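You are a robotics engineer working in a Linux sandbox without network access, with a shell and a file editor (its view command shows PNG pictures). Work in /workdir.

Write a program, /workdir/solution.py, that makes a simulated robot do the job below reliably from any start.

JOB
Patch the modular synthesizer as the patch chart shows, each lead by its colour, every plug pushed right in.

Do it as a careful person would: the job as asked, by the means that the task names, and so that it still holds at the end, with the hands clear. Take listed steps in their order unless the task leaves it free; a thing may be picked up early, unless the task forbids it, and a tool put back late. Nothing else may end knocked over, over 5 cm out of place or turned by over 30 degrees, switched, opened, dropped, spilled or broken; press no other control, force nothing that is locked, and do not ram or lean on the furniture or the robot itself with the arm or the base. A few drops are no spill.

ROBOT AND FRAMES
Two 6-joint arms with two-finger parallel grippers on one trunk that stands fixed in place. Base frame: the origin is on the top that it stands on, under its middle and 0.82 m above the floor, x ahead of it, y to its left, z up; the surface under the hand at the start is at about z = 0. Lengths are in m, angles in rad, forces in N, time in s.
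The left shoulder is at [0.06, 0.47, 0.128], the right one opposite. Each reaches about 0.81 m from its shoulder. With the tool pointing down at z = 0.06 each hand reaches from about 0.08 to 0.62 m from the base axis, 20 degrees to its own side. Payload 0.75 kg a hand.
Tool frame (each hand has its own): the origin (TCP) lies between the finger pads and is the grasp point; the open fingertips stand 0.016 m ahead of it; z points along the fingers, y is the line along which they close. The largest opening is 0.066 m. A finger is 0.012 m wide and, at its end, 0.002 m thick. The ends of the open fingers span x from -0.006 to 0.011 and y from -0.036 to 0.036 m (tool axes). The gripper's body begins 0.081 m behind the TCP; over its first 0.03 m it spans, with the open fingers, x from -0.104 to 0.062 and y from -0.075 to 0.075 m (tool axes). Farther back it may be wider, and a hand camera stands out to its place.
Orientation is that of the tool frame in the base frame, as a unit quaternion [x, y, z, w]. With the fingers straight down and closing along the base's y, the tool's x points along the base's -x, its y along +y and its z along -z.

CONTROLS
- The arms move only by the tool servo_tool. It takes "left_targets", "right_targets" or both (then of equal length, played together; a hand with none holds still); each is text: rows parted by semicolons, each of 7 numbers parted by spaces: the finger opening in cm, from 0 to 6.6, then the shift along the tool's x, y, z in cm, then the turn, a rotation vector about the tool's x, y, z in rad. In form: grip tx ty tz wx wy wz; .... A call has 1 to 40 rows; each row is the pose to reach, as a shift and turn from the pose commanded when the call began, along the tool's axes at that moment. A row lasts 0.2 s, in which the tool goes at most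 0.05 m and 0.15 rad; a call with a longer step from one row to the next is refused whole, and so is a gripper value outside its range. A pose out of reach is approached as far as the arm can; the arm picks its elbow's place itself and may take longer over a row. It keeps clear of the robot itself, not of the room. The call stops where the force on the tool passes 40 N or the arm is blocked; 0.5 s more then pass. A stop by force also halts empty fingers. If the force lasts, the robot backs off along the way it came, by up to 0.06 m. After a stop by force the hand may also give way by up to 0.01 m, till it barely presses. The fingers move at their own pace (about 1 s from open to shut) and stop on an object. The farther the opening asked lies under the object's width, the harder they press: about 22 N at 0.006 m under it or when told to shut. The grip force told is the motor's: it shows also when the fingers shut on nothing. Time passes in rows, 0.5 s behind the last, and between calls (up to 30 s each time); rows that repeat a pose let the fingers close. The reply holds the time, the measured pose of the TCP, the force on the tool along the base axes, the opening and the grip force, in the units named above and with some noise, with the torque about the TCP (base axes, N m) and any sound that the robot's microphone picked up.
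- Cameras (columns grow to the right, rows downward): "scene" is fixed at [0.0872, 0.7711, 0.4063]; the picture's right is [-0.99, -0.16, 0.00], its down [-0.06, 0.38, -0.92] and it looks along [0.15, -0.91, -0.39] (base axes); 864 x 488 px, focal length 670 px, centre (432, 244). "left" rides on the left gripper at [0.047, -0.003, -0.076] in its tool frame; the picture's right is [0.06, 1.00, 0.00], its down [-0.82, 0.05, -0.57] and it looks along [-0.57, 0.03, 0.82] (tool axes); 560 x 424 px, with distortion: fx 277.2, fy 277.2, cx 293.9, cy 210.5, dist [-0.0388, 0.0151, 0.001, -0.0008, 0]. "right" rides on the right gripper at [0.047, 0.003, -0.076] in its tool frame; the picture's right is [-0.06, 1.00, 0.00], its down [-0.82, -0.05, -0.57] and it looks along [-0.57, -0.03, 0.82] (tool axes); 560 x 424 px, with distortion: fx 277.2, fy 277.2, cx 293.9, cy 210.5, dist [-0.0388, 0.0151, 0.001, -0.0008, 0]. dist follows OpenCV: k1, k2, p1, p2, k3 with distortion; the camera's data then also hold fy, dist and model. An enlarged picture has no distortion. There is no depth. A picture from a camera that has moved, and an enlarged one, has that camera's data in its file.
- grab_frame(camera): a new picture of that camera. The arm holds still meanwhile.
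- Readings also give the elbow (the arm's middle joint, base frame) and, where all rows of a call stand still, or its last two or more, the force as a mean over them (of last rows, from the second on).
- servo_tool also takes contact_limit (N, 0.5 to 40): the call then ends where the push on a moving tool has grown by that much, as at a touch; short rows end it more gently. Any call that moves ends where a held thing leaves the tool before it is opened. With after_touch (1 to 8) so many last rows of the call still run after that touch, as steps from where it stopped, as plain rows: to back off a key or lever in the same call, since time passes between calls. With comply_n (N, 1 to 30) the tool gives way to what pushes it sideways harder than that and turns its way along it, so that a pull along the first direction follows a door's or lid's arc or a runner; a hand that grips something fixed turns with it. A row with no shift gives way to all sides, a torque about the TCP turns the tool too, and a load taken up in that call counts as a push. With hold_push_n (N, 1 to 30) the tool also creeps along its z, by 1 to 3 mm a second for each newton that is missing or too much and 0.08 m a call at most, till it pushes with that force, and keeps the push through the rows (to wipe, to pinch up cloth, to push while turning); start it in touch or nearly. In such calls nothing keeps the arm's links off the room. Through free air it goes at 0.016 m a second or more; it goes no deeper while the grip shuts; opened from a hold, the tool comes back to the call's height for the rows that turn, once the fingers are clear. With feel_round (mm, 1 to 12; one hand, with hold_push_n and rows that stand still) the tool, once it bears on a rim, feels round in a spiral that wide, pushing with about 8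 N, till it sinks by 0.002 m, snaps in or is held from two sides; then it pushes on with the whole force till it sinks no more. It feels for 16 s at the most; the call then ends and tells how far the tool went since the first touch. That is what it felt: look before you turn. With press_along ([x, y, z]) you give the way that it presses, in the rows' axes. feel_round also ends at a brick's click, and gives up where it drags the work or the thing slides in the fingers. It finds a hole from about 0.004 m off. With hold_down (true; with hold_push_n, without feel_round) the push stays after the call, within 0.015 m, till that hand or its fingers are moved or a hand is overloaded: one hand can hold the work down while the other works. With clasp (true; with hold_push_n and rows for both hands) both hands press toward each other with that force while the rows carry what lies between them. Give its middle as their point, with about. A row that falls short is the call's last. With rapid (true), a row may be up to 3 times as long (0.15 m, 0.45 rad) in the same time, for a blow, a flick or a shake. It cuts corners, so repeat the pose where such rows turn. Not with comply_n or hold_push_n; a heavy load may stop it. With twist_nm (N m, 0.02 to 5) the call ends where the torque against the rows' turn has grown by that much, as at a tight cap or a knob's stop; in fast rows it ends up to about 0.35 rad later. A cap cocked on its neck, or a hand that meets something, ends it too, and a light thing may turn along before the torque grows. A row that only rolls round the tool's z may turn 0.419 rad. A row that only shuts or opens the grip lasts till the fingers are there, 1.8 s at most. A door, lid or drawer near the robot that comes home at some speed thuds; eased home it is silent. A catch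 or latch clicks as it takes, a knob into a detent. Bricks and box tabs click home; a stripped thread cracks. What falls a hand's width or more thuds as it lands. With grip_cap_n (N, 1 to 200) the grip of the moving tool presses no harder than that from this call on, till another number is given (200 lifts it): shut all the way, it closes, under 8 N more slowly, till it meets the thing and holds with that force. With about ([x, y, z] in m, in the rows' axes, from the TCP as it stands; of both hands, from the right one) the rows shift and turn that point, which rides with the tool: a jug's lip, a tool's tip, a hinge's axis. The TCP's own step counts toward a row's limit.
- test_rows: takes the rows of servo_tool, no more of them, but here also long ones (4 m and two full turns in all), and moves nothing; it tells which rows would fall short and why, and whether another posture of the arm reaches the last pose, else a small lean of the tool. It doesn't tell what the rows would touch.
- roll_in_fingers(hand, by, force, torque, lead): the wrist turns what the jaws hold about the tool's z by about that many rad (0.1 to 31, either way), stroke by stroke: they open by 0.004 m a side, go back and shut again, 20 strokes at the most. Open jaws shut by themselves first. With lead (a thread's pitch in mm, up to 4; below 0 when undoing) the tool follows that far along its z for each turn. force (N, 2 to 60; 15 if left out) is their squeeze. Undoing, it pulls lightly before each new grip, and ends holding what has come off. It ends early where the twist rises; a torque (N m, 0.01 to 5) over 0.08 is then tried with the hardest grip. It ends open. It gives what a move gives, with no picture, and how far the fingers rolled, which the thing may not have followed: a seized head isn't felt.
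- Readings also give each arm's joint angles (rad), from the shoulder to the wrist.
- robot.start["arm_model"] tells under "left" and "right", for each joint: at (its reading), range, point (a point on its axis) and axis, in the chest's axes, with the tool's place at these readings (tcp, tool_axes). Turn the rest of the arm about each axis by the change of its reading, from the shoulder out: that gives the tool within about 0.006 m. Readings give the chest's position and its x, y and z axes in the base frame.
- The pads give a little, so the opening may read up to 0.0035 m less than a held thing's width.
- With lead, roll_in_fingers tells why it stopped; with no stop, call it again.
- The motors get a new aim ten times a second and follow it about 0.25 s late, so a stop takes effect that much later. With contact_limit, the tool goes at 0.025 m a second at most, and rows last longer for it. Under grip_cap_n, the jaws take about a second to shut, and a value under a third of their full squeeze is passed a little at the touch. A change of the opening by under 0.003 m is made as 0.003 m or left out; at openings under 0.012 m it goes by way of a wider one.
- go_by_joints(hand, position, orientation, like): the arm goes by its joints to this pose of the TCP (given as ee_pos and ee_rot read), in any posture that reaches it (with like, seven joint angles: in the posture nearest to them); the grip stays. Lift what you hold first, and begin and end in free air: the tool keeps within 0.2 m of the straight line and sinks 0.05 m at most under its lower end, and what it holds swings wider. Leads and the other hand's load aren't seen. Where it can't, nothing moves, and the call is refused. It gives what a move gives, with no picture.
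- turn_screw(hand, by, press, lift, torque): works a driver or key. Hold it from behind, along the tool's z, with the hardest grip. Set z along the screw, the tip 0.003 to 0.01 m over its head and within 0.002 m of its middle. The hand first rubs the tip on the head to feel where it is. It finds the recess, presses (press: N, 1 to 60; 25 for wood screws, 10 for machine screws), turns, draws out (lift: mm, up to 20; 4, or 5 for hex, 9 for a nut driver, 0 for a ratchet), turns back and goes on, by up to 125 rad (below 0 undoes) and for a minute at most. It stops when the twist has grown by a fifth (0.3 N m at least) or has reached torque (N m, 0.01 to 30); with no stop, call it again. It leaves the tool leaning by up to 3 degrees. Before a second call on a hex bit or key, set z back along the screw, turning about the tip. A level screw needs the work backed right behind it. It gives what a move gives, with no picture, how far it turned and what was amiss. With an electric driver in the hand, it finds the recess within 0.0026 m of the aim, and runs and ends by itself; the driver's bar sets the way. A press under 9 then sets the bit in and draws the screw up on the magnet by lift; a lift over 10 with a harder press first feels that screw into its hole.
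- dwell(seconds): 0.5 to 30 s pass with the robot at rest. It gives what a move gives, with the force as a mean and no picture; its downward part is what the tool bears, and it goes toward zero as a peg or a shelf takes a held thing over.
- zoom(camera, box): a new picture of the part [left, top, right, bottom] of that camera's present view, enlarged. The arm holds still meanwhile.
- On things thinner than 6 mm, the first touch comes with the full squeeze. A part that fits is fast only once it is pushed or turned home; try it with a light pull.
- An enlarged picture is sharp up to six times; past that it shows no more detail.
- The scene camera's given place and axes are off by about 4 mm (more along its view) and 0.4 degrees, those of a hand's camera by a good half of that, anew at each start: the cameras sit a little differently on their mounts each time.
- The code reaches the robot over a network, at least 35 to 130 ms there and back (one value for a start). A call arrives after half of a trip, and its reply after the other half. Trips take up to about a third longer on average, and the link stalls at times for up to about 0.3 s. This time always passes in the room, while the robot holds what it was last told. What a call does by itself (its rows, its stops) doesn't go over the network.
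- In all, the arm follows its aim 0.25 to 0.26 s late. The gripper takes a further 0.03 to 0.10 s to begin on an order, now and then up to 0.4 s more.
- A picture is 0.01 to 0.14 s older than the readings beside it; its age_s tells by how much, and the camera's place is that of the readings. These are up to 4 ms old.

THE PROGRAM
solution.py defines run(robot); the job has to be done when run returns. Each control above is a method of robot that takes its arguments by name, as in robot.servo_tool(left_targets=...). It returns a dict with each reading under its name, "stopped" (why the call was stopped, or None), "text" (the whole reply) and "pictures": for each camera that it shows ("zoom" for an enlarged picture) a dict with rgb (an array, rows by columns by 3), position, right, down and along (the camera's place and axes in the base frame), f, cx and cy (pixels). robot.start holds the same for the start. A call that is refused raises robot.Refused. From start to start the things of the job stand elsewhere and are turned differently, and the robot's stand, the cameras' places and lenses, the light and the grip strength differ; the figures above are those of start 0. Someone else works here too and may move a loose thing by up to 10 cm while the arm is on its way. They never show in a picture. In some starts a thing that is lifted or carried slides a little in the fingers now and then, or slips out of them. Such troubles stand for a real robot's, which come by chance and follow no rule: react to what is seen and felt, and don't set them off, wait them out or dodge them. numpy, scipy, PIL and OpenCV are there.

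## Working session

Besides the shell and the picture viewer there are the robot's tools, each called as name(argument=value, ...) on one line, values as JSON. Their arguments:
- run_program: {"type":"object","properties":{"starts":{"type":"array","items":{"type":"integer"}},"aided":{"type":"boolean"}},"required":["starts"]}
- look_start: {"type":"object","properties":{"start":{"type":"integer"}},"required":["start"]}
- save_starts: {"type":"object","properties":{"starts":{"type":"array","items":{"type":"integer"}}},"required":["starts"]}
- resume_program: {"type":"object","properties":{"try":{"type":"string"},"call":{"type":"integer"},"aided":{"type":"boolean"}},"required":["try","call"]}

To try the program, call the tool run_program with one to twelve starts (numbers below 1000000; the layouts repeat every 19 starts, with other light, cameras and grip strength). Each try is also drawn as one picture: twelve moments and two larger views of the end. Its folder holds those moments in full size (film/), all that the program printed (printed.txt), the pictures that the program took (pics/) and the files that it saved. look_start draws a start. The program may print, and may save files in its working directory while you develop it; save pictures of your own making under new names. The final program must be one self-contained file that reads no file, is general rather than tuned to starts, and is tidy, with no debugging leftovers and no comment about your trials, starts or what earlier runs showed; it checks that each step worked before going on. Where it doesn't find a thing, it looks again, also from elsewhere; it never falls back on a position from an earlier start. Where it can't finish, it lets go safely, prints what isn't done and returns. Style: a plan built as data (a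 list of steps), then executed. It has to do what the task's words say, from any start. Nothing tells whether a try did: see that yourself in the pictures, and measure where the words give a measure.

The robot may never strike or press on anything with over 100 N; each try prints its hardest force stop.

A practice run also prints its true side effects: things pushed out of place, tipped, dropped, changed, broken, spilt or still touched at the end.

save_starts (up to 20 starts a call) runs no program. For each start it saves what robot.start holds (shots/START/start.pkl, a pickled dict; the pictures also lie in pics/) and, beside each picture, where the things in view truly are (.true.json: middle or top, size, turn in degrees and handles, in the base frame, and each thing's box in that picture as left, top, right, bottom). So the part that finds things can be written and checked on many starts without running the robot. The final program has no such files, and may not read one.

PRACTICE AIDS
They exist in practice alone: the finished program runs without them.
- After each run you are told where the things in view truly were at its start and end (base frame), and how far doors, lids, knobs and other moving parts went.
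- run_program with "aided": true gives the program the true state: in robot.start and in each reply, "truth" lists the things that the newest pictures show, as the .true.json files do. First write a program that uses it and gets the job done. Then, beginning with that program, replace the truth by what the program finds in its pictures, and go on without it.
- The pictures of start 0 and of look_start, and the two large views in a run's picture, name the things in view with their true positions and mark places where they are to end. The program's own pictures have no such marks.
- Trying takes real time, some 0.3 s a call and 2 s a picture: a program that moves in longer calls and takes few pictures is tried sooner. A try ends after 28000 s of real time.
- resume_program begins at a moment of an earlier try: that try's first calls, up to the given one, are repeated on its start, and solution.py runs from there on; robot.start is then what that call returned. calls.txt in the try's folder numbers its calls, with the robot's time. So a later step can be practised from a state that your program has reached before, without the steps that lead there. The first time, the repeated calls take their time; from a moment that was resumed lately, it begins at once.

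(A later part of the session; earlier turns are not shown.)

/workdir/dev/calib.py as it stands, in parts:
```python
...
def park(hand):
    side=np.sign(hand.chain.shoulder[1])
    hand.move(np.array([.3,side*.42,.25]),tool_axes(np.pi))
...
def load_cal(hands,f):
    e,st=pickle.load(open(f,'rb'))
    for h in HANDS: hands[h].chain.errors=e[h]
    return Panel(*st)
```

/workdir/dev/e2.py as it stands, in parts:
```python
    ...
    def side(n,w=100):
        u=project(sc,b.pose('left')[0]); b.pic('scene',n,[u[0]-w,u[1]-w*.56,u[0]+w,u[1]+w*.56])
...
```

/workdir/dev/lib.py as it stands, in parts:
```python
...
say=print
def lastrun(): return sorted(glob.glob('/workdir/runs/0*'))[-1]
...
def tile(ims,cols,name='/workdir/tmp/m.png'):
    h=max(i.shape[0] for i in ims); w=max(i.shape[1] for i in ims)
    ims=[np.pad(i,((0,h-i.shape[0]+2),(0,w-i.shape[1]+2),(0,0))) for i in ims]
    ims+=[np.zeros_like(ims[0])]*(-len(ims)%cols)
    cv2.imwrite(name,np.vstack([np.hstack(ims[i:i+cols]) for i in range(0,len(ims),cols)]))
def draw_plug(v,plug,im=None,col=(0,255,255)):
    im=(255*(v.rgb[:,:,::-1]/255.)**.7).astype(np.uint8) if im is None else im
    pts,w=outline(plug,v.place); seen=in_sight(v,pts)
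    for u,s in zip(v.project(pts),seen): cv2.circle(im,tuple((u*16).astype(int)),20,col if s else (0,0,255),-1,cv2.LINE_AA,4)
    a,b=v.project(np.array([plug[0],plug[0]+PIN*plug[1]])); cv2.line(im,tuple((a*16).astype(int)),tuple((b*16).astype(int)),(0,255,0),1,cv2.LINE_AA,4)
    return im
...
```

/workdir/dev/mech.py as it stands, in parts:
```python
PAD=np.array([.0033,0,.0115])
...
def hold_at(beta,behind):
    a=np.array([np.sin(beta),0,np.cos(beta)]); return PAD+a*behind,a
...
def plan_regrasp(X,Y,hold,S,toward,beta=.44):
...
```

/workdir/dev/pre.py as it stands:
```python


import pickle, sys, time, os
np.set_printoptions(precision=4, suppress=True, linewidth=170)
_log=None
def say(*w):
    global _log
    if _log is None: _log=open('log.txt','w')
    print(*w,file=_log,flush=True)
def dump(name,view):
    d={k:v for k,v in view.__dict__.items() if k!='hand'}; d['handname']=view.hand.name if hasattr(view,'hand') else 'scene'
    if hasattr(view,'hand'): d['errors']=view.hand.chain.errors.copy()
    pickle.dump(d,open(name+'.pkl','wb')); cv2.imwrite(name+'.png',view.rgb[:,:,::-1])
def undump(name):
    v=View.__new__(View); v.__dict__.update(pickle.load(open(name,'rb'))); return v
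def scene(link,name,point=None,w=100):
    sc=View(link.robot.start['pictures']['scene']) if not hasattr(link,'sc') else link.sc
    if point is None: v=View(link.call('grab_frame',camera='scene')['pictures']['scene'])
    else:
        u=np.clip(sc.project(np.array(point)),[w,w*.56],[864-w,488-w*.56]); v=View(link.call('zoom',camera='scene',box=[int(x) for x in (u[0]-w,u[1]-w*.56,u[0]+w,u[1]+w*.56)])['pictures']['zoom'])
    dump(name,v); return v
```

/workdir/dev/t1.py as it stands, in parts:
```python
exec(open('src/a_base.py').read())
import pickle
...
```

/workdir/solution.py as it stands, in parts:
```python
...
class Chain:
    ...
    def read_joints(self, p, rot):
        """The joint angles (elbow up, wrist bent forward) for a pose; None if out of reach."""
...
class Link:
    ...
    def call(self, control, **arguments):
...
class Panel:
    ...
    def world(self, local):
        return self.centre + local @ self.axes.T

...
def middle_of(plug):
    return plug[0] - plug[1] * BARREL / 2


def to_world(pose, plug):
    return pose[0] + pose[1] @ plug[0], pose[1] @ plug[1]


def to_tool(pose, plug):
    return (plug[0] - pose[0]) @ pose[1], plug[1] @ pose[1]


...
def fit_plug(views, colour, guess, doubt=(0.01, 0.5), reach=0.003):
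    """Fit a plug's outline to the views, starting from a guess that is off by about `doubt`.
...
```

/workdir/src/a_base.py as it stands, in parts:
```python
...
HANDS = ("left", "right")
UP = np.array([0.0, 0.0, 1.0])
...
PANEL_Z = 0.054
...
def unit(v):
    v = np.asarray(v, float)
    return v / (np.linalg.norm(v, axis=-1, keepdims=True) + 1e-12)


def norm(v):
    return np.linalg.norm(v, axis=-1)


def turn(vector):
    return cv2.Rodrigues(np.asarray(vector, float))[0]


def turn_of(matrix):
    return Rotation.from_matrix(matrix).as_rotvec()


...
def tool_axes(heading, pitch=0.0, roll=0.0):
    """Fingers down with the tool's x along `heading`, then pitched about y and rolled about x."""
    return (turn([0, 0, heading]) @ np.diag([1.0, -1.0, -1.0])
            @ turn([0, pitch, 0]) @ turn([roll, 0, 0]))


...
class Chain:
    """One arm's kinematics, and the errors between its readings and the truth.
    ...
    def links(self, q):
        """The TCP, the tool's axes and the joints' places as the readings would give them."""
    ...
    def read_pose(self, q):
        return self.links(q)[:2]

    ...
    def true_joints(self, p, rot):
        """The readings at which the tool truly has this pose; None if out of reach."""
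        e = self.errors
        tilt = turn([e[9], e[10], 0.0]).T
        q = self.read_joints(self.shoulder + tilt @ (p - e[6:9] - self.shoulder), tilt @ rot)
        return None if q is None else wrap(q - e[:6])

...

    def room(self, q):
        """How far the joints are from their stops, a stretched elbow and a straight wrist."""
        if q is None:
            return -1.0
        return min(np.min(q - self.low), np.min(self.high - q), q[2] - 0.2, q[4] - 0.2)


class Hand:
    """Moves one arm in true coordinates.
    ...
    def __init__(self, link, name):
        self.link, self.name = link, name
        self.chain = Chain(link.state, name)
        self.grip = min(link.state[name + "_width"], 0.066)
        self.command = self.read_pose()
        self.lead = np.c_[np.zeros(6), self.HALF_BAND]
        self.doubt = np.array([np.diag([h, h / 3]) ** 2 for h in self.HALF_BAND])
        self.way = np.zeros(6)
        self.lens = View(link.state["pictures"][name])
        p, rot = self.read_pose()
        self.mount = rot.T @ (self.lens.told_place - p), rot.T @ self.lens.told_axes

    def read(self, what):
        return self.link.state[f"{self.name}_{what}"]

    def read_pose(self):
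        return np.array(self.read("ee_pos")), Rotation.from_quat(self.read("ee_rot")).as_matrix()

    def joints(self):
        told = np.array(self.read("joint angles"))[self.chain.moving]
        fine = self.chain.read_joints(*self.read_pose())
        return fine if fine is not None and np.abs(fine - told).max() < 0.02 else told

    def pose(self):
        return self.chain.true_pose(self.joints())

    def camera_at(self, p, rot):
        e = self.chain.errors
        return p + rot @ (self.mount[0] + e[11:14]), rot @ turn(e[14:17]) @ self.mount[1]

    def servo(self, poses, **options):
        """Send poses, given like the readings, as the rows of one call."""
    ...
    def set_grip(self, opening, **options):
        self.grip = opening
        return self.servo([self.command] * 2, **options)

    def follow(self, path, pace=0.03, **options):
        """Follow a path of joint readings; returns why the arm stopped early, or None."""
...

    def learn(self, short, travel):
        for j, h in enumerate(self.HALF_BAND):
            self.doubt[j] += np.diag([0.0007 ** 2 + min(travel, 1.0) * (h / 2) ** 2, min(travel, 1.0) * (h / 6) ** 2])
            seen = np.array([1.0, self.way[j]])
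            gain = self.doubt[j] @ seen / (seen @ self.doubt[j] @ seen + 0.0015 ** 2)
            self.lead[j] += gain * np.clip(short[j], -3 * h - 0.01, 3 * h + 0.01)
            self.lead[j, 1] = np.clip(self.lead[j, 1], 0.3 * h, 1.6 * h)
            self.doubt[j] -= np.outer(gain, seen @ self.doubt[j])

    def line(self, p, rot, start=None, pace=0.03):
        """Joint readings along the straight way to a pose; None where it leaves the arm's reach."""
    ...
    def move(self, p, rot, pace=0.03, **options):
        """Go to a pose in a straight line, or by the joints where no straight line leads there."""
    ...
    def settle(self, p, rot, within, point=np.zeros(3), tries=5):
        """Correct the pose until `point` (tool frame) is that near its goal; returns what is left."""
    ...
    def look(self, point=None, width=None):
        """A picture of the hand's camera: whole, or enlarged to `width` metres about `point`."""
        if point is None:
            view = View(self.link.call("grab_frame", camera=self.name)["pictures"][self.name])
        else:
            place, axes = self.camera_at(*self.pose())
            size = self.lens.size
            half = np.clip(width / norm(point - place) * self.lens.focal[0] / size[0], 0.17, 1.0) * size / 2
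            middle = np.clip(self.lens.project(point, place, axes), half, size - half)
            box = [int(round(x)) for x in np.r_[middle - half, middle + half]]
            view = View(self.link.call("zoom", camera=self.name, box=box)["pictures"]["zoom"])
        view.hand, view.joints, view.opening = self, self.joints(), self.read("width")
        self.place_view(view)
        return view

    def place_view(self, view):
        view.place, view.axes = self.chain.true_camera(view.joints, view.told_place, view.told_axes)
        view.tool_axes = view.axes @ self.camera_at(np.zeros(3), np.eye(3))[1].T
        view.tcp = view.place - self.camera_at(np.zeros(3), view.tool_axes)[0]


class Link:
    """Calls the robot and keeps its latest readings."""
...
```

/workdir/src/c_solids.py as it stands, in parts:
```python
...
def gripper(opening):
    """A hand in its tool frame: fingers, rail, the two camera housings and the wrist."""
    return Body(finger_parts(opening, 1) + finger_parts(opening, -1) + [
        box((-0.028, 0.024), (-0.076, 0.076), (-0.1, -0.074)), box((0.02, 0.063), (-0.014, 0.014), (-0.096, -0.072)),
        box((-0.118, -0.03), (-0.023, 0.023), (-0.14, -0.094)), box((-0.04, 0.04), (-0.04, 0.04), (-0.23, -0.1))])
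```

View /workdir/tmp/m.png

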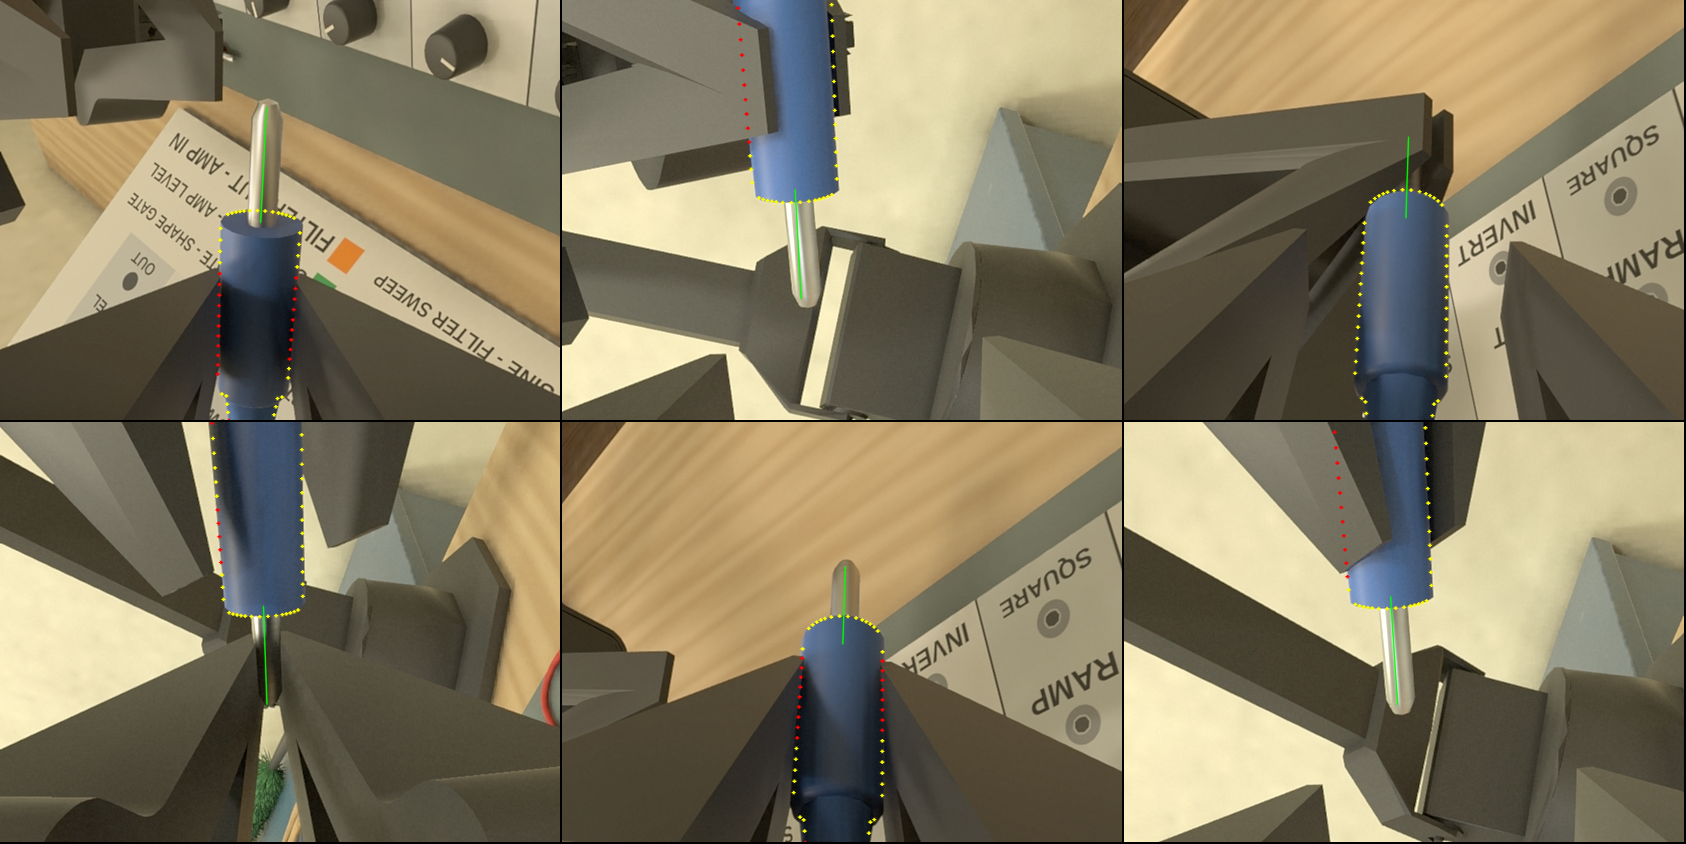

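```bash
cd /workdir; python3 - <<'E'
s=open('src/a_base.py').read()
s=s.replace('''    def room(self, q):''','''    def jacobian(self, q, point):
        """How a point of the tool frame moves with each joint."""
        here, *moved = [p + rot @ point for p, rot in map(self.true_pose, [q, *(q + 1e-5 * np.eye(6))])]
        return (np.array(moved) - here).T / 1e-5

    def room(self, q):''')
s=s.replace('''        view.hand, view.joints, view.opening = self, self.joints(), self.read("width")
        self.place_view(view)
        return view
''','''        view.hand, view.joints, view.opening, view.white = self, self.joints(), self.read("width"), self.white
        self.place_view(view)
        view.hands = [((view.tcp, view.tool_axes), round(view.opening, 3)), (self.other.pose(), self.other.opening())]
        return view
''')
s=s.replace('''    def camera_at(self, p, rot):''','''    def opening(self):
        return round(self.read("width"), 3)

    def camera_at(self, p, rot):''')
s=s.replace('''        self.way = np.zeros(6)
''','''        self.way = np.zeros(6)
        self.white, self.other = np.ones(3), None
''')
s=s.replace('''    def learn(self, short, travel):''','''    def rest(self):
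        """Put the command in the middle of the dead bands, so that the arm doesn't creep."""
        self.way = np.zeros(6)
        self.servo([self.chain.read_pose(self.joints() + self.lead[:, 0])])

    def learn(self, short, travel):''')
open('src/a_base.py','w').write(s)
E
cat >> dev/mech.py <<'E'
def setup(robot,calf):
    link=Link(robot); hands={h:Hand(link,h) for h in HANDS}
    L,R=hands['left'],hands['right']; L.other,R.other=R,L
    L.white,R.white=np.array([153,140,105.]),np.array([152.5,144.6,111.4])
    return link,hands,L,R,load_cal(hands,calf)
BLUE=.65*np.exp(-1j*np.radians(136))
def desc(h):
    return f"{np.round(h[0]*1000,1)} {np.round(np.degrees([np.arctan2(h[1][0],h[1][2]),h[1][1]]),1)}"
def both(name,hands,guess,col=BLUE,w=.07):
    vs=[h.look(middle_of(guess),w) for h in hands]
    pl,q=fit_plug(vs,col,guess,(.004,.1),.005); pl,q=fit_plug(vs,col,pl,(.004,.1))
    for v in vs: v.fit=pl; dump(f'{name}_{v.hand.name}',v)
    holds=[to_tool((v.tcp,v.tool_axes),pl) for v in vs]
    say(name,pl[0],np.round(pl[1],3),np.round(q,2),[desc(h) for h in holds]); return pl,holds
E
cat > dev/e11.py <<'E'
def run(robot):
    link,hands,L,R,panel=setup(robot,'/workdir/runs/010_start0/cal.pkl'); yaw=panel.stand[2]
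    R.move(np.array([.3,-.25,.25]),tool_axes(np.pi))
    plug=(panel.world(np.array([-.0063,.2045-.011,.013-PANEL_Z])),-panel.axes[:,1])
    hold=hold_at(np.pi/2,.0125); rot=tool_axes(yaw-np.pi/2); p=plug[0]-rot@hold[0]
    L.grip=.03; L.move(p+[0,0,.1],rot); L.move(p+[0,0,.02],rot); L.move(p+[0,0,.006],rot)
    L.move(p,rot,pace=.003); L.settle(p,rot,.0006)
    L.set_grip(0.0); L.move(p+[0,0,.1],rot)
    S=np.array([.28,.08,.19])
    cost,plug,P,qs,gap,up,pin=plan_regrasp(L,R,hold,S,np.array([0,1.,0]))
    L.move(*P[0]); L.settle(*P[0],.002); L.rest()
    R.grip=.024; back=(P[2][0]-.04*P[2][1][:,2],P[2][1])
    R.move(back[0]-.04*back[1][:,2],back[1]); R.move(*back)
    def aim(pl,hold,rot):
        rot=turn(np.cross(rot@hold[1],pl[1]))@rot; return pl[0]-rot@hold[0],rot
    pl,_=both('c',[L,R],to_world(L.pose(),hold)); g=aim(pl,pin,P[2][1])
    R.move(*g,pace=.01); R.settle(*g,.0007,PAD); R.rest(); R.set_grip(0.0); say('w',R.read('width'))
    L.set_grip(.024)
    sw=turn_of(P[0][1].T@P[1][1]); path=[]; up=hold_at(.44,.012)
    for s in np.linspace(0,1,14)[1:]:
        r=P[0][1]@turn(sw*s); c=pl[0]-.012*pl[1]; path.append(L.chain.true_joints(c-r@PAD,r))
    L.follow(path); pl,_=both('g',[L,R],pl); g=aim(pl,up,P[1][1]); L.settle(*g,.0005,PAD); L.rest()
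    L.set_grip(0.0); say('w',L.read('width'))
    R.set_grip(.024); R.move(*back); pl,(up,_)=both('i',[L,R],pl)
    R.move(np.array([.3,-.2,.25]),tool_axes(np.pi))
    jack=panel.jack((1,2)); home=(jack,-UP); p,rot=aim(home,up,tool_axes(np.pi/2,-.44))
    L.move(p+[0,0,.08],rot); L.move(p+[0,0,.02],rot)
    B=tool_axes(-np.pi/2,-.55); cam,ax=R.camera_at(np.zeros(3),B); R.grip=.066
    R.move(jack+[0,0,.02]-ax@unit([0,-.35,1])*.2-cam,B); R.rest()
    pl,(up,_)=both('j',[L,R],to_world(L.pose(),up)); p,rot=aim(home,up,rot)
    def st(tag):
        sh=to_world(L.pose(),up)
        say(tag,'sh',np.round((sh[0]-jack)*1000,1),np.round(sh[1][:2],3),'F',link.state.get('left_mean force',L.read('contact_force')),'t',link.state['t'])
    L.move(p+[0,0,.016],rot,pace=.003); L.settle(p+[0,0,.016],rot,[.0004,.0004,.001],up[0]); st('hover')
    L.move(p+[0,0,.009],rot,pace=.002); st('in')
    K=np.array([200,215,230,70,60,10.]); side=np.zeros(3); pad=up[0]-.012*up[1]
    for i,F in enumerate([0,0,2,4,6,8,10,12,14,16,18,20]):
        h=max(to_world(L.pose(),up)[0][2]-jack[2]-.003,0); q=L.chain.true_joints(p+[0,0,h],rot)
        J=L.chain.jacobian(q,up[0]); cmd=q+L.lead[:,0]+L.lead[:,1]*L.way+J.T@(side-F*UP)/K
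        L.servo([L.chain.read_pose(cmd)]*3); st(f'F {F} side {np.round(side,1)}')
        now,rr=L.pose(); e=now+rr@pad-p-rot@pad; side[:2]-=600*e[:2]
        if i in (2,5,7,9,11): both(f'l{i}',[L,R],to_world(L.pose(),up))
    q=L.joints(); L.servo([L.chain.read_pose(q+L.lead[:,0])]*3); st('relax'); both('m',[L,R],to_world(L.pose(),up))
    L.set_grip(.02); both('n',[L,R],home)
    p,rot=L.pose(); L.move(p-.04*rot[:,2],rot); both('o',[L,R],home); scene(link,'o_scene',jack+[0,.05,.04],140)
E
cat src/*.py dev/pre.py dev/calib.py dev/mech.py dev/e11.py > solution.py
cat > dev/showfit.py <<'E'
exec(open('/workdir/dev/lib.py').read())
cols=int(sys.argv[1]); w=int(sys.argv[2]); ims=[]
for f in sys.argv[3:]:
    v=undump(f.replace('.png','.pkl'))
    im=draw_plug(v,v.fit) if getattr(v,'fit',None) is not None else v.rgb[:,:,::-1].copy()
    im=cv2.resize(im,(w,im.shape[0]*w//im.shape[1]),interpolation=cv2.INTER_AREA); cv2.putText(im,os.path.basename(f)[:-4],(3,14),0,.5,(255,255,255),1); ims.append(im)
tile(ims,cols)
E
```

```text
(no output)
```

run_program(starts=[0], aided=true)

```text
start 0: the program ran to its end; ended at 103 s after 80 calls; force stops 0; side effects: none; picture: runs/014_start0/film.png
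truly, at the start (base frame, m): red patch lead middle [0.176, 0.257, 0.01]; red plug middle [0.161, 0.162, 0.013], turned 98.0 degrees; red plug middle [0.205, 0.165, 0.013], turned 59.0 degrees; yellow patch lead middle [0.219, -0.338, 0.01]; yellow plug middle [0.19, -0.246, 0.013], turned 110.0 degrees; blue patch lead middle [0.268, 0.264, 0.01]; blue plug middle [0.253, 0.168, 0.013], turned 153.0 degrees; blue plug middle [0.297, 0.172, 0.013], turned 52.0 degrees; green patch lead middle [0.311, -0.332, 0.01]; green plug middle [0.282, -0.24, 0.013], turned 100.0 degrees; green plug middle [0.326, -0.236, 0.013], turned 106.0 degrees; purple patch lead middle [0.36, 0.27, 0.01]; purple plug middle [0.345, 0.175, 0.013], turned 101.0 degrees; purple plug middle [0.388, 0.178, 0.013], turned 143.0 degrees; orange patch lead middle [0.402, -0.325, 0.01]; orange plug middle [0.374, -0.233, 0.013], turned 110.0 degrees
truly, at the end (base frame, m): red patch lead middle [0.176, 0.257, 0.01]; red plug middle [0.161, 0.162, 0.013], turned 94.0 degrees; red plug middle [0.205, 0.165, 0.013], turned 52.0 degrees; yellow patch lead middle [0.219, -0.338, 0.01]; yellow plug middle [0.19, -0.246, 0.013], turned 87.0 degrees; blue patch lead middle [0.303, 0.07, 0.102]; blue plug middle [0.215, 0.033, 0.064], turned 83.0 degrees; blue plug middle [0.315, 0.137, 0.021], turned -78.0 degrees; green patch lead middle [0.311, -0.332, 0.01]; green plug middle [0.326, -0.236, 0.013], turned 135.0 degrees; purple patch lead middle [0.36, 0.27, 0.01]; purple plug middle [0.345, 0.175, 0.013], turned 100.0 degrees; purple plug middle [0.388, 0.178, 0.013], turned 146.0 degrees; orange patch lead middle [0.402, -0.325, 0.01]; orange plug middle [0.374, -0.233, 0.013], turned 127.0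 degrees; orange plug middle [0.418, -0.23, 0.013], turned 145.0 degrees
```

```bash
cd /workdir/runs; cd $(ls -d 0* | tail -1); cat log.txt; python3 /workdir/dev/showfit.py 4 400 j_*.pkl l5_*.pkl l11_*.pkl n_*.pkl o_*.pkl
```

```text
c [0.2794 0.0802 0.1912] [-0.947 -0.109 -0.302] [0.73 0.89] ['[15.6 -0.7 11.3] [90.1 -0.5]', '[14.7 -1.  51.5] [-89.5  -0.9]']
w 0.0022
g [0.2795 0.0813 0.1914] [-0.951 -0.111 -0.289] [0.97 1.  ] ['[10.  -3.4 21.1] [25.8 -1.3]', '[14.   0.3 12.7] [-90.   -0.7]']
w 0.0086
i [0.2797 0.0806 0.1916] [-0.946 -0.12  -0.303] [0.92 0.87] ['[ 8.  -0.7 22. ] [24.3  0.1]', '[16.  -7.  50.5] [-89.9  -0.2]']
j [0.2193 0.0313 0.074 ] [ 0.001  0.048 -0.999] [0.77 0.92] ['[ 8.2 -0.2 21.4] [26.8 -0.2]', '[-15.1  -4.3 119.7] [28.  -0.1]']
hover sh [ 0.5 -0.3 16.6] [ 0.002 -0.001] F [0.6, 1.0, -0.1] t 77.2
in sh [ 0.6  0.  12.3] [ 0.004 -0.006] F [-0.8, 2.9, 9.2] t 81.1
F 0 side [0. 0. 0.] sh [ 0.7 -0.7 12.3] [ 0.003 -0.01 ] F [-0.2, 2.54, 11.32] t 82.3
F 0 side [-0.4  0.4  0. ] sh [-0.3 -0.5  9.5] [-0.003 -0.005] F [-0.15, -0.15, 4.58] t 83.5
F 2 side [-0.3  0.6  0. ] sh [-0.  -0.5  6. ] [-0.004  0.   ] F [1.37, -3.3, 6.65] t 84.7
l2 [0.2192 0.0312 0.06  ] [-0.002  0.028 -1.   ] [0.72 0.89] ['[ 8.8 -0.1 21. ] [28.5 -0.3]', '[ -7.2  -4.7 132.6] [29.2  0.1]']
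F 4 side [-0.3  0.9  0. ] sh [-0.1 -0.4  4.1] [-0.005 -0.006] F [1.55, -1.84, 12.01] t 86.4
F 6 side [-0.3  1.1  0. ] sh [-0.1 -0.5  3.6] [-0.003 -0.007] F [1.16, -2.77, 14.13] t 87.6
F 8 side [-0.2  1.4  0. ] sh [-0.  -0.6  3.2] [-0.003 -0.007] F [1.86, -4.24, 15.95] t 88.8
l5 [0.2195 0.0315 0.0533] [ 0.001  0.003 -1.   ] [0.67 0.94] ['[ 8.4 -0.4 21.1] [26.9  0. ]', '[ -3.9  -5.  138.7] [30.6 -0. ]']
F 10 side [-0.2  1.7  0. ] sh [ 0.   0.1 -0.8] [-0.003 -0.001] F [2.91, -6.04, 18.88] t 90.6
F 12 side [-0.2  1.6  0. ] sh [ 0.   0.1 -0.8] [-0.005  0.   ] F [2.95, -6.86, 19.79] t 91.8
l7 [0.2194 0.0313 0.0535] [ 0.001  0.    -1.   ] [0.64 0.89] ['[ 8.2 -0.2 21.2] [26.9  0. ]', '[ -3.9  -4.9 138.6] [30.8 -0. ]']
F 14 side [-0.3  1.6  0. ] sh [ 0.   0.3 -1. ] [-0.005  0.   ] F [3.06, -6.77, 20.52] t 93.5
F 16 side [-0.3  1.4  0. ] sh [-0.2  1.1 -1.8] [-0.004  0.001] F [4.83, -9.58, 20.77] t 94.8
l9 [0.2192 0.0316 0.0535] [ 0.004 -0.018 -1.   ] [0.7  0.92] ['[ 7.3 -0.1 20.4] [25.8  0.2]', '[ -4.   -4.8 139. ] [31.8 -0.2]']
F 18 side [-0.2  0.7  0. ] sh [-0.2  1.5 -2.1] [-0.004  0.001] F [2.93, -7.4, 20.83] t 96.5
F 20 side [-0.1 -0.1  0. ] sh [-0.2  1.8 -2.4] [-0.007  0.002] F [4.32, -8.51, 20.8] t 97.7
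l11 [0.2191 0.0318 0.0535] [ 0.001 -0.032 -0.999] [0.67 0.92] ['[ 6.3 -0.3 20. ] [24.8  0.2]', '[ -4.2  -5.  139.2] [32.6 -0.1]']
relax sh [-0.4  1.9 -2.6] [-0.01   0.002] F [1.3, -0.69, 3.89] t 99.3
m [0.219  0.0316 0.0536] [-0.    -0.032 -0.999] [0.66 0.92] ['[ 6.2 -0.1 19.8] [24.9  0.2]', '[ -4.1  -5.  139.1] [32.6  0. ]']
n [0.2189 0.0314 0.0535] [-0.006 -0.002 -1.   ] [0.93 0.97] ['[ 6.  -0.1 20. ] [26.6 -0.1]', '[ -3.8  -4.8 139.1] [30.9  0.3]']
o [0.219  0.0315 0.0535] [-0.005 -0.014 -1.   ] [0.97 0.97] ['[ 5.7  1.1 59. ] [25.9 -0. ]', '[ -3.9  -4.9 139.1] [31.6  0.3]']
```

View /workdir/tmp/m.png

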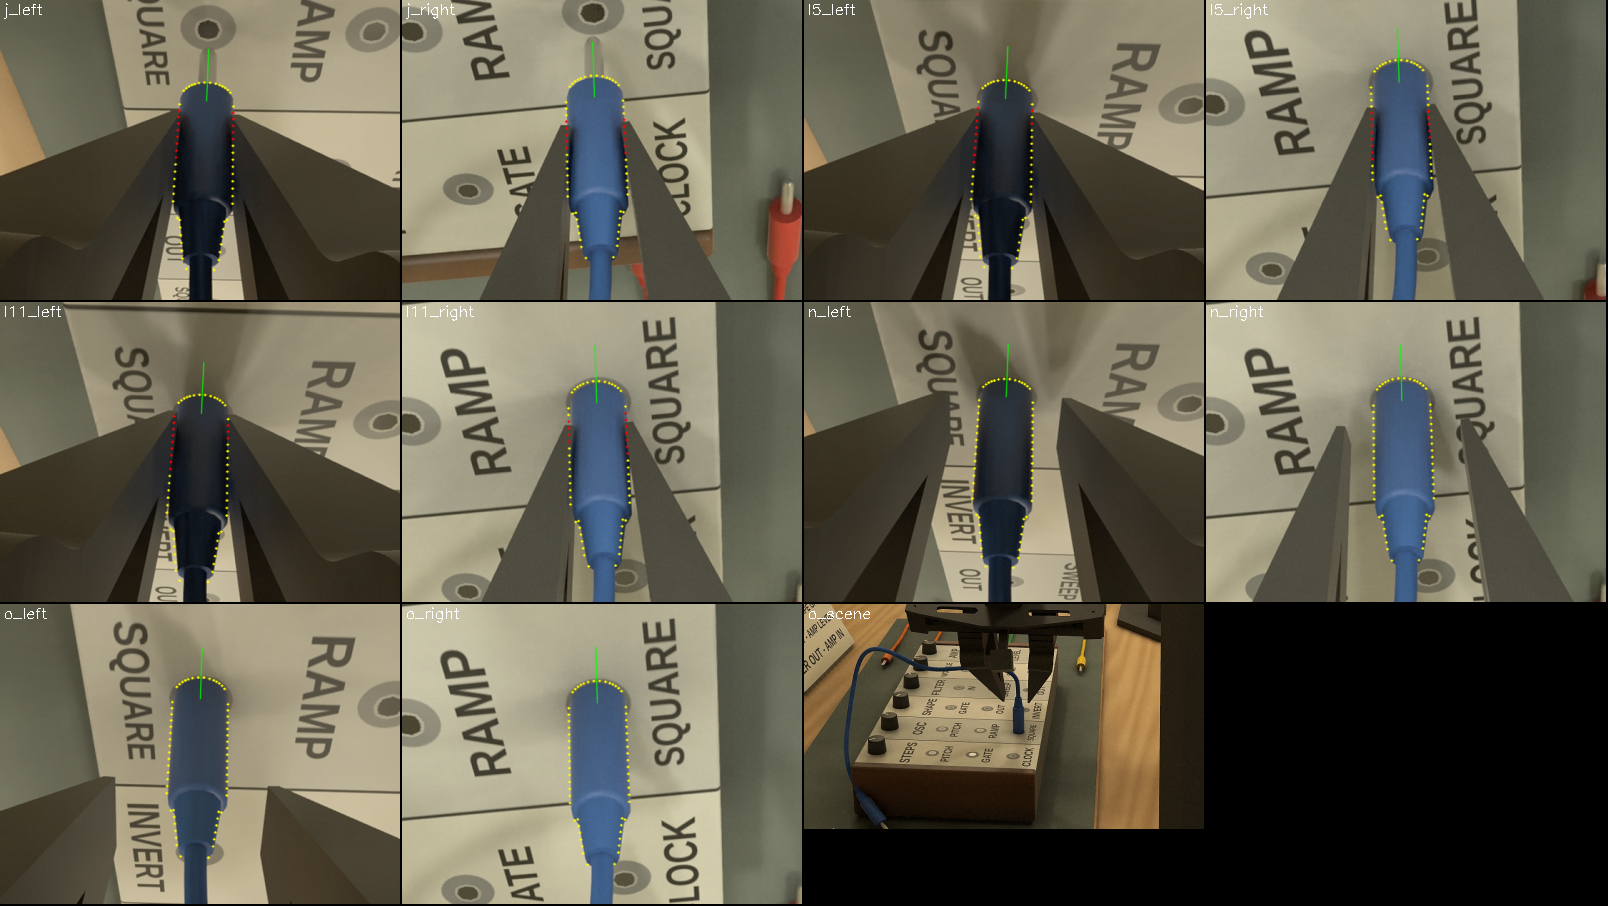

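```bash
cd /workdir; grep -n "def truepose" -A22 dev/an2.py | head -40; cat > dev/e12.py <<'E'
def run(robot):
    link=Link(robot); hands={h:Hand(link,h) for h in HANDS}; L,R=hands['left'],hands['right']; L.other,R.other=R,L
    park(R); rng=np.random.default_rng(0); data=[]; t=time.time()
    L.move(np.array([.3,.15,.2]),tool_axes(np.pi)); p0,r0=L.command
    while len(data)<260:
        p=np.array([rng.uniform(.05,.26),rng.uniform(-.2,.2),rng.uniform(.02,.3)]); rot=tool_axes(rng.uniform(-np.pi,np.pi),rng.uniform(-.6,.6),rng.uniform(-.6,.6))
        q=L.chain.read_joints(p,rot)
        if L.chain.room(q)<.1 or abs(q[5]-L.joints()[5])>2.8: continue
        row='6.6 '+' '.join(f'{x:.4f}' for x in np.r_[100*r0.T@(p-p0),turn_of(r0.T@rot)])
        r=robot.test_rows(left_targets=row); data.append((q,r['text']))
    pickle.dump(data,open('pole.pkl','wb')); say(time.time()-t, link.call('dwell',seconds=.5)['t'])
E
cat src/*.py dev/pre.py dev/calib.py dev/e12.py > solution.py
```

```text
80:def truepose(i):
81-    th={}
82-    for cam in('scene','left','right'):
83-        for t in json.load(open(f'/workdir/shots/{i%19}/pics/000_{cam}.true.json'))['things']:
84-            if 'plug' in t['name']: th[tuple(t['centre'][:2])]=t['name'].split()[0]
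85-    M={'red':(-.1,1),'blue':(-.008,1),'purple':(.084,1),'yellow':(-.1,-1),'green':(-.008,-1),'orange':(.084,-1)}
86-    A=[];B=[]
87-    for n in M:
88-        q=sorted(k for k in th if th[k]==n)
89-        if len(q)==2:
90-            for j in (0,1): A.append([M[n][0]+.044*j,M[n][1]*.2045]);B.append(q[j])
91-    A=np.array(A);B=np.array(B)
92-    r=least_squares(lambda x:(A@Rz(x[2])[:2,:2].T+x[:2]-B).ravel(),[.3,0,0]); return r.x
93-if __name__=='__main__':
94-    for st in (0,10):
95-        x=truepose(st); print(x); c=np.r_[x[:2],.05]+Rz(x[2])@[-.022,0,0]; out=[]; ims=[]
96-        if st==0:
97-            p,_=pickle.load(open('runs/005_start0/left04.pkl','rb')); r=solve(p,c,x[2]); Rw=Rz(x[2])
98-            T=hp(ortho(p,c,Rw[:,0],Rw[:,1],150,300,.001,pos=r['pos'],Rc=r['Rc']).astype(np.float32).mean(2))
99-        for h in('left','right'):
100-            for i in range(36):
101-                p,s=pickle.load(open(f'runs/005_start{st}/{h}{i:02d}.pkl','rb')); r=solve(p,c,x[2],T)
102-                if r is None: continue
```

run_program(starts=[0], aided=true)

```text
start 0: the program ran to its end; ended at 33 s after 263 calls; force stops 0; side effects: none; picture: runs/015_start0/film.png
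truly, at the start (base frame, m): red patch lead middle [0.176, 0.257, 0.01]; red plug middle [0.161, 0.162, 0.013], turned 98.0 degrees; red plug middle [0.205, 0.165, 0.013], turned 59.0 degrees; yellow patch lead middle [0.219, -0.338, 0.01]; yellow plug middle [0.19, -0.246, 0.013], turned 110.0 degrees; blue patch lead middle [0.268, 0.264, 0.01]; blue plug middle [0.253, 0.168, 0.013], turned 153.0 degrees; blue plug middle [0.297, 0.172, 0.013], turned 52.0 degrees; green patch lead middle [0.311, -0.332, 0.01]; green plug middle [0.282, -0.24, 0.013], turned 100.0 degrees; green plug middle [0.326, -0.236, 0.013], turned 106.0 degrees; purple patch lead middle [0.36, 0.27, 0.01]; purple plug middle [0.345, 0.175, 0.013], turned 101.0 degrees; purple plug middle [0.388, 0.178, 0.013], turned 143.0 degrees; orange patch lead middle [0.402, -0.325, 0.01]; orange plug middle [0.374, -0.233, 0.013], turned 110.0 degrees
truly, at the end (base frame, m): red patch lead middle [0.176, 0.257, 0.01]; red plug middle [0.161, 0.162, 0.013], turned 98.0 degrees; red plug middle [0.205, 0.165, 0.013], turned 59.0 degrees; yellow patch lead middle [0.219, -0.338, 0.01]; yellow plug middle [0.19, -0.246, 0.013], turned 110.0 degrees; blue patch lead middle [0.268, 0.264, 0.01]; blue plug middle [0.253, 0.168, 0.013], turned 153.0 degrees; blue plug middle [0.297, 0.172, 0.013], turned 52.0 degrees; green patch lead middle [0.311, -0.332, 0.01]; green plug middle [0.282, -0.24, 0.013], turned 100.0 degrees; green plug middle [0.326, -0.236, 0.013], turned 106.0 degrees; purple patch lead middle [0.36, 0.27, 0.01]; purple plug middle [0.345, 0.175, 0.013], turned 101.0 degrees; purple plug middle [0.388, 0.178, 0.013], turned 143.0 degrees; orange patch lead middle [0.402, -0.325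, 0.01]; orange plug middle [0.374, -0.233, 0.013], turned 110.0 degrees
```

```bash
cd /workdir; cat > /tmp/t.py <<'E'
exec(open('/workdir/dev/lib.py').read())
print(open(lastrun()+'/log.txt').read())
data=pickle.load(open(lastrun()+'/pole.pkl','rb')); st=pickle.load(open('/workdir/shots/0/start.pkl','rb')); c=Chain(st,'left')
import re,collections
print(collections.Counter(re.sub(r'[\d.]+','#',t)[:170] for q,t in data).most_common(8))
rows=[]
for q,t in data:
    p,r,j=c.links(q); pts=gripper(.066).points@r.T+p; arm=np.linspace(j[2],j[4],12)
    k=np.argmin(norm(pts[:,:2])); rows.append((norm(pts[:,:2]).min(),norm(arm[:,:2]).min(),pts[k,2],'every row' in t))
rows=np.array(rows)
im=np.full((600,1300,3),255,np.uint8)
for a,b,z,ok in rows:
    col=(0,160,0) if ok else (0,0,255)
    cv2.circle(im,(int(a*2500),599-int(b*2000)),3,col,-1); cv2.circle(im,(700+int(a*2500),599-int(z*1000)),3,col,-1)
for k in range(6): cv2.line(im,(k*125,0),(k*125,600),(200,200,200)); cv2.line(im,(700+k*125,0),(700+k*125,600),(200,200,200)); cv2.line(im,(0,599-k*100),(1300,599-k*100),(200,200,200))
cv2.imwrite('/workdir/tmp/m.png',im)
E
python3 /tmp/t.py
```

```text
33.96663784980774 33.0

[('every row is in reach', 115), ("left hand would fall short: row # (row #: the arm would meet the robot's body; short by # m and # rad; no clear posture reaches the last pose from here; it does with the ", 96), ("left hand would fall short: row # (row #: the arm would meet the robot's body; short by # m and # rad; no clear posture reaches the last pose from here)", 41), ('left hand would fall short: row # (row #: joint # at its end (# is at the shoulder); short by # m and # rad; no clear posture reaches the last pose from here; it does wit', 6), ('left hand would fall short: row # (row #: joint # at its end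 (# is at the shoulder); short by # m and # rad; no clear posture reaches the last pose from here)', 1), ('left hand would fall short: row # (row #: joint # at its end (# is at the shoulder); short by # m and # rad; another posture of the arm reaches the last pose)', 1)]
```

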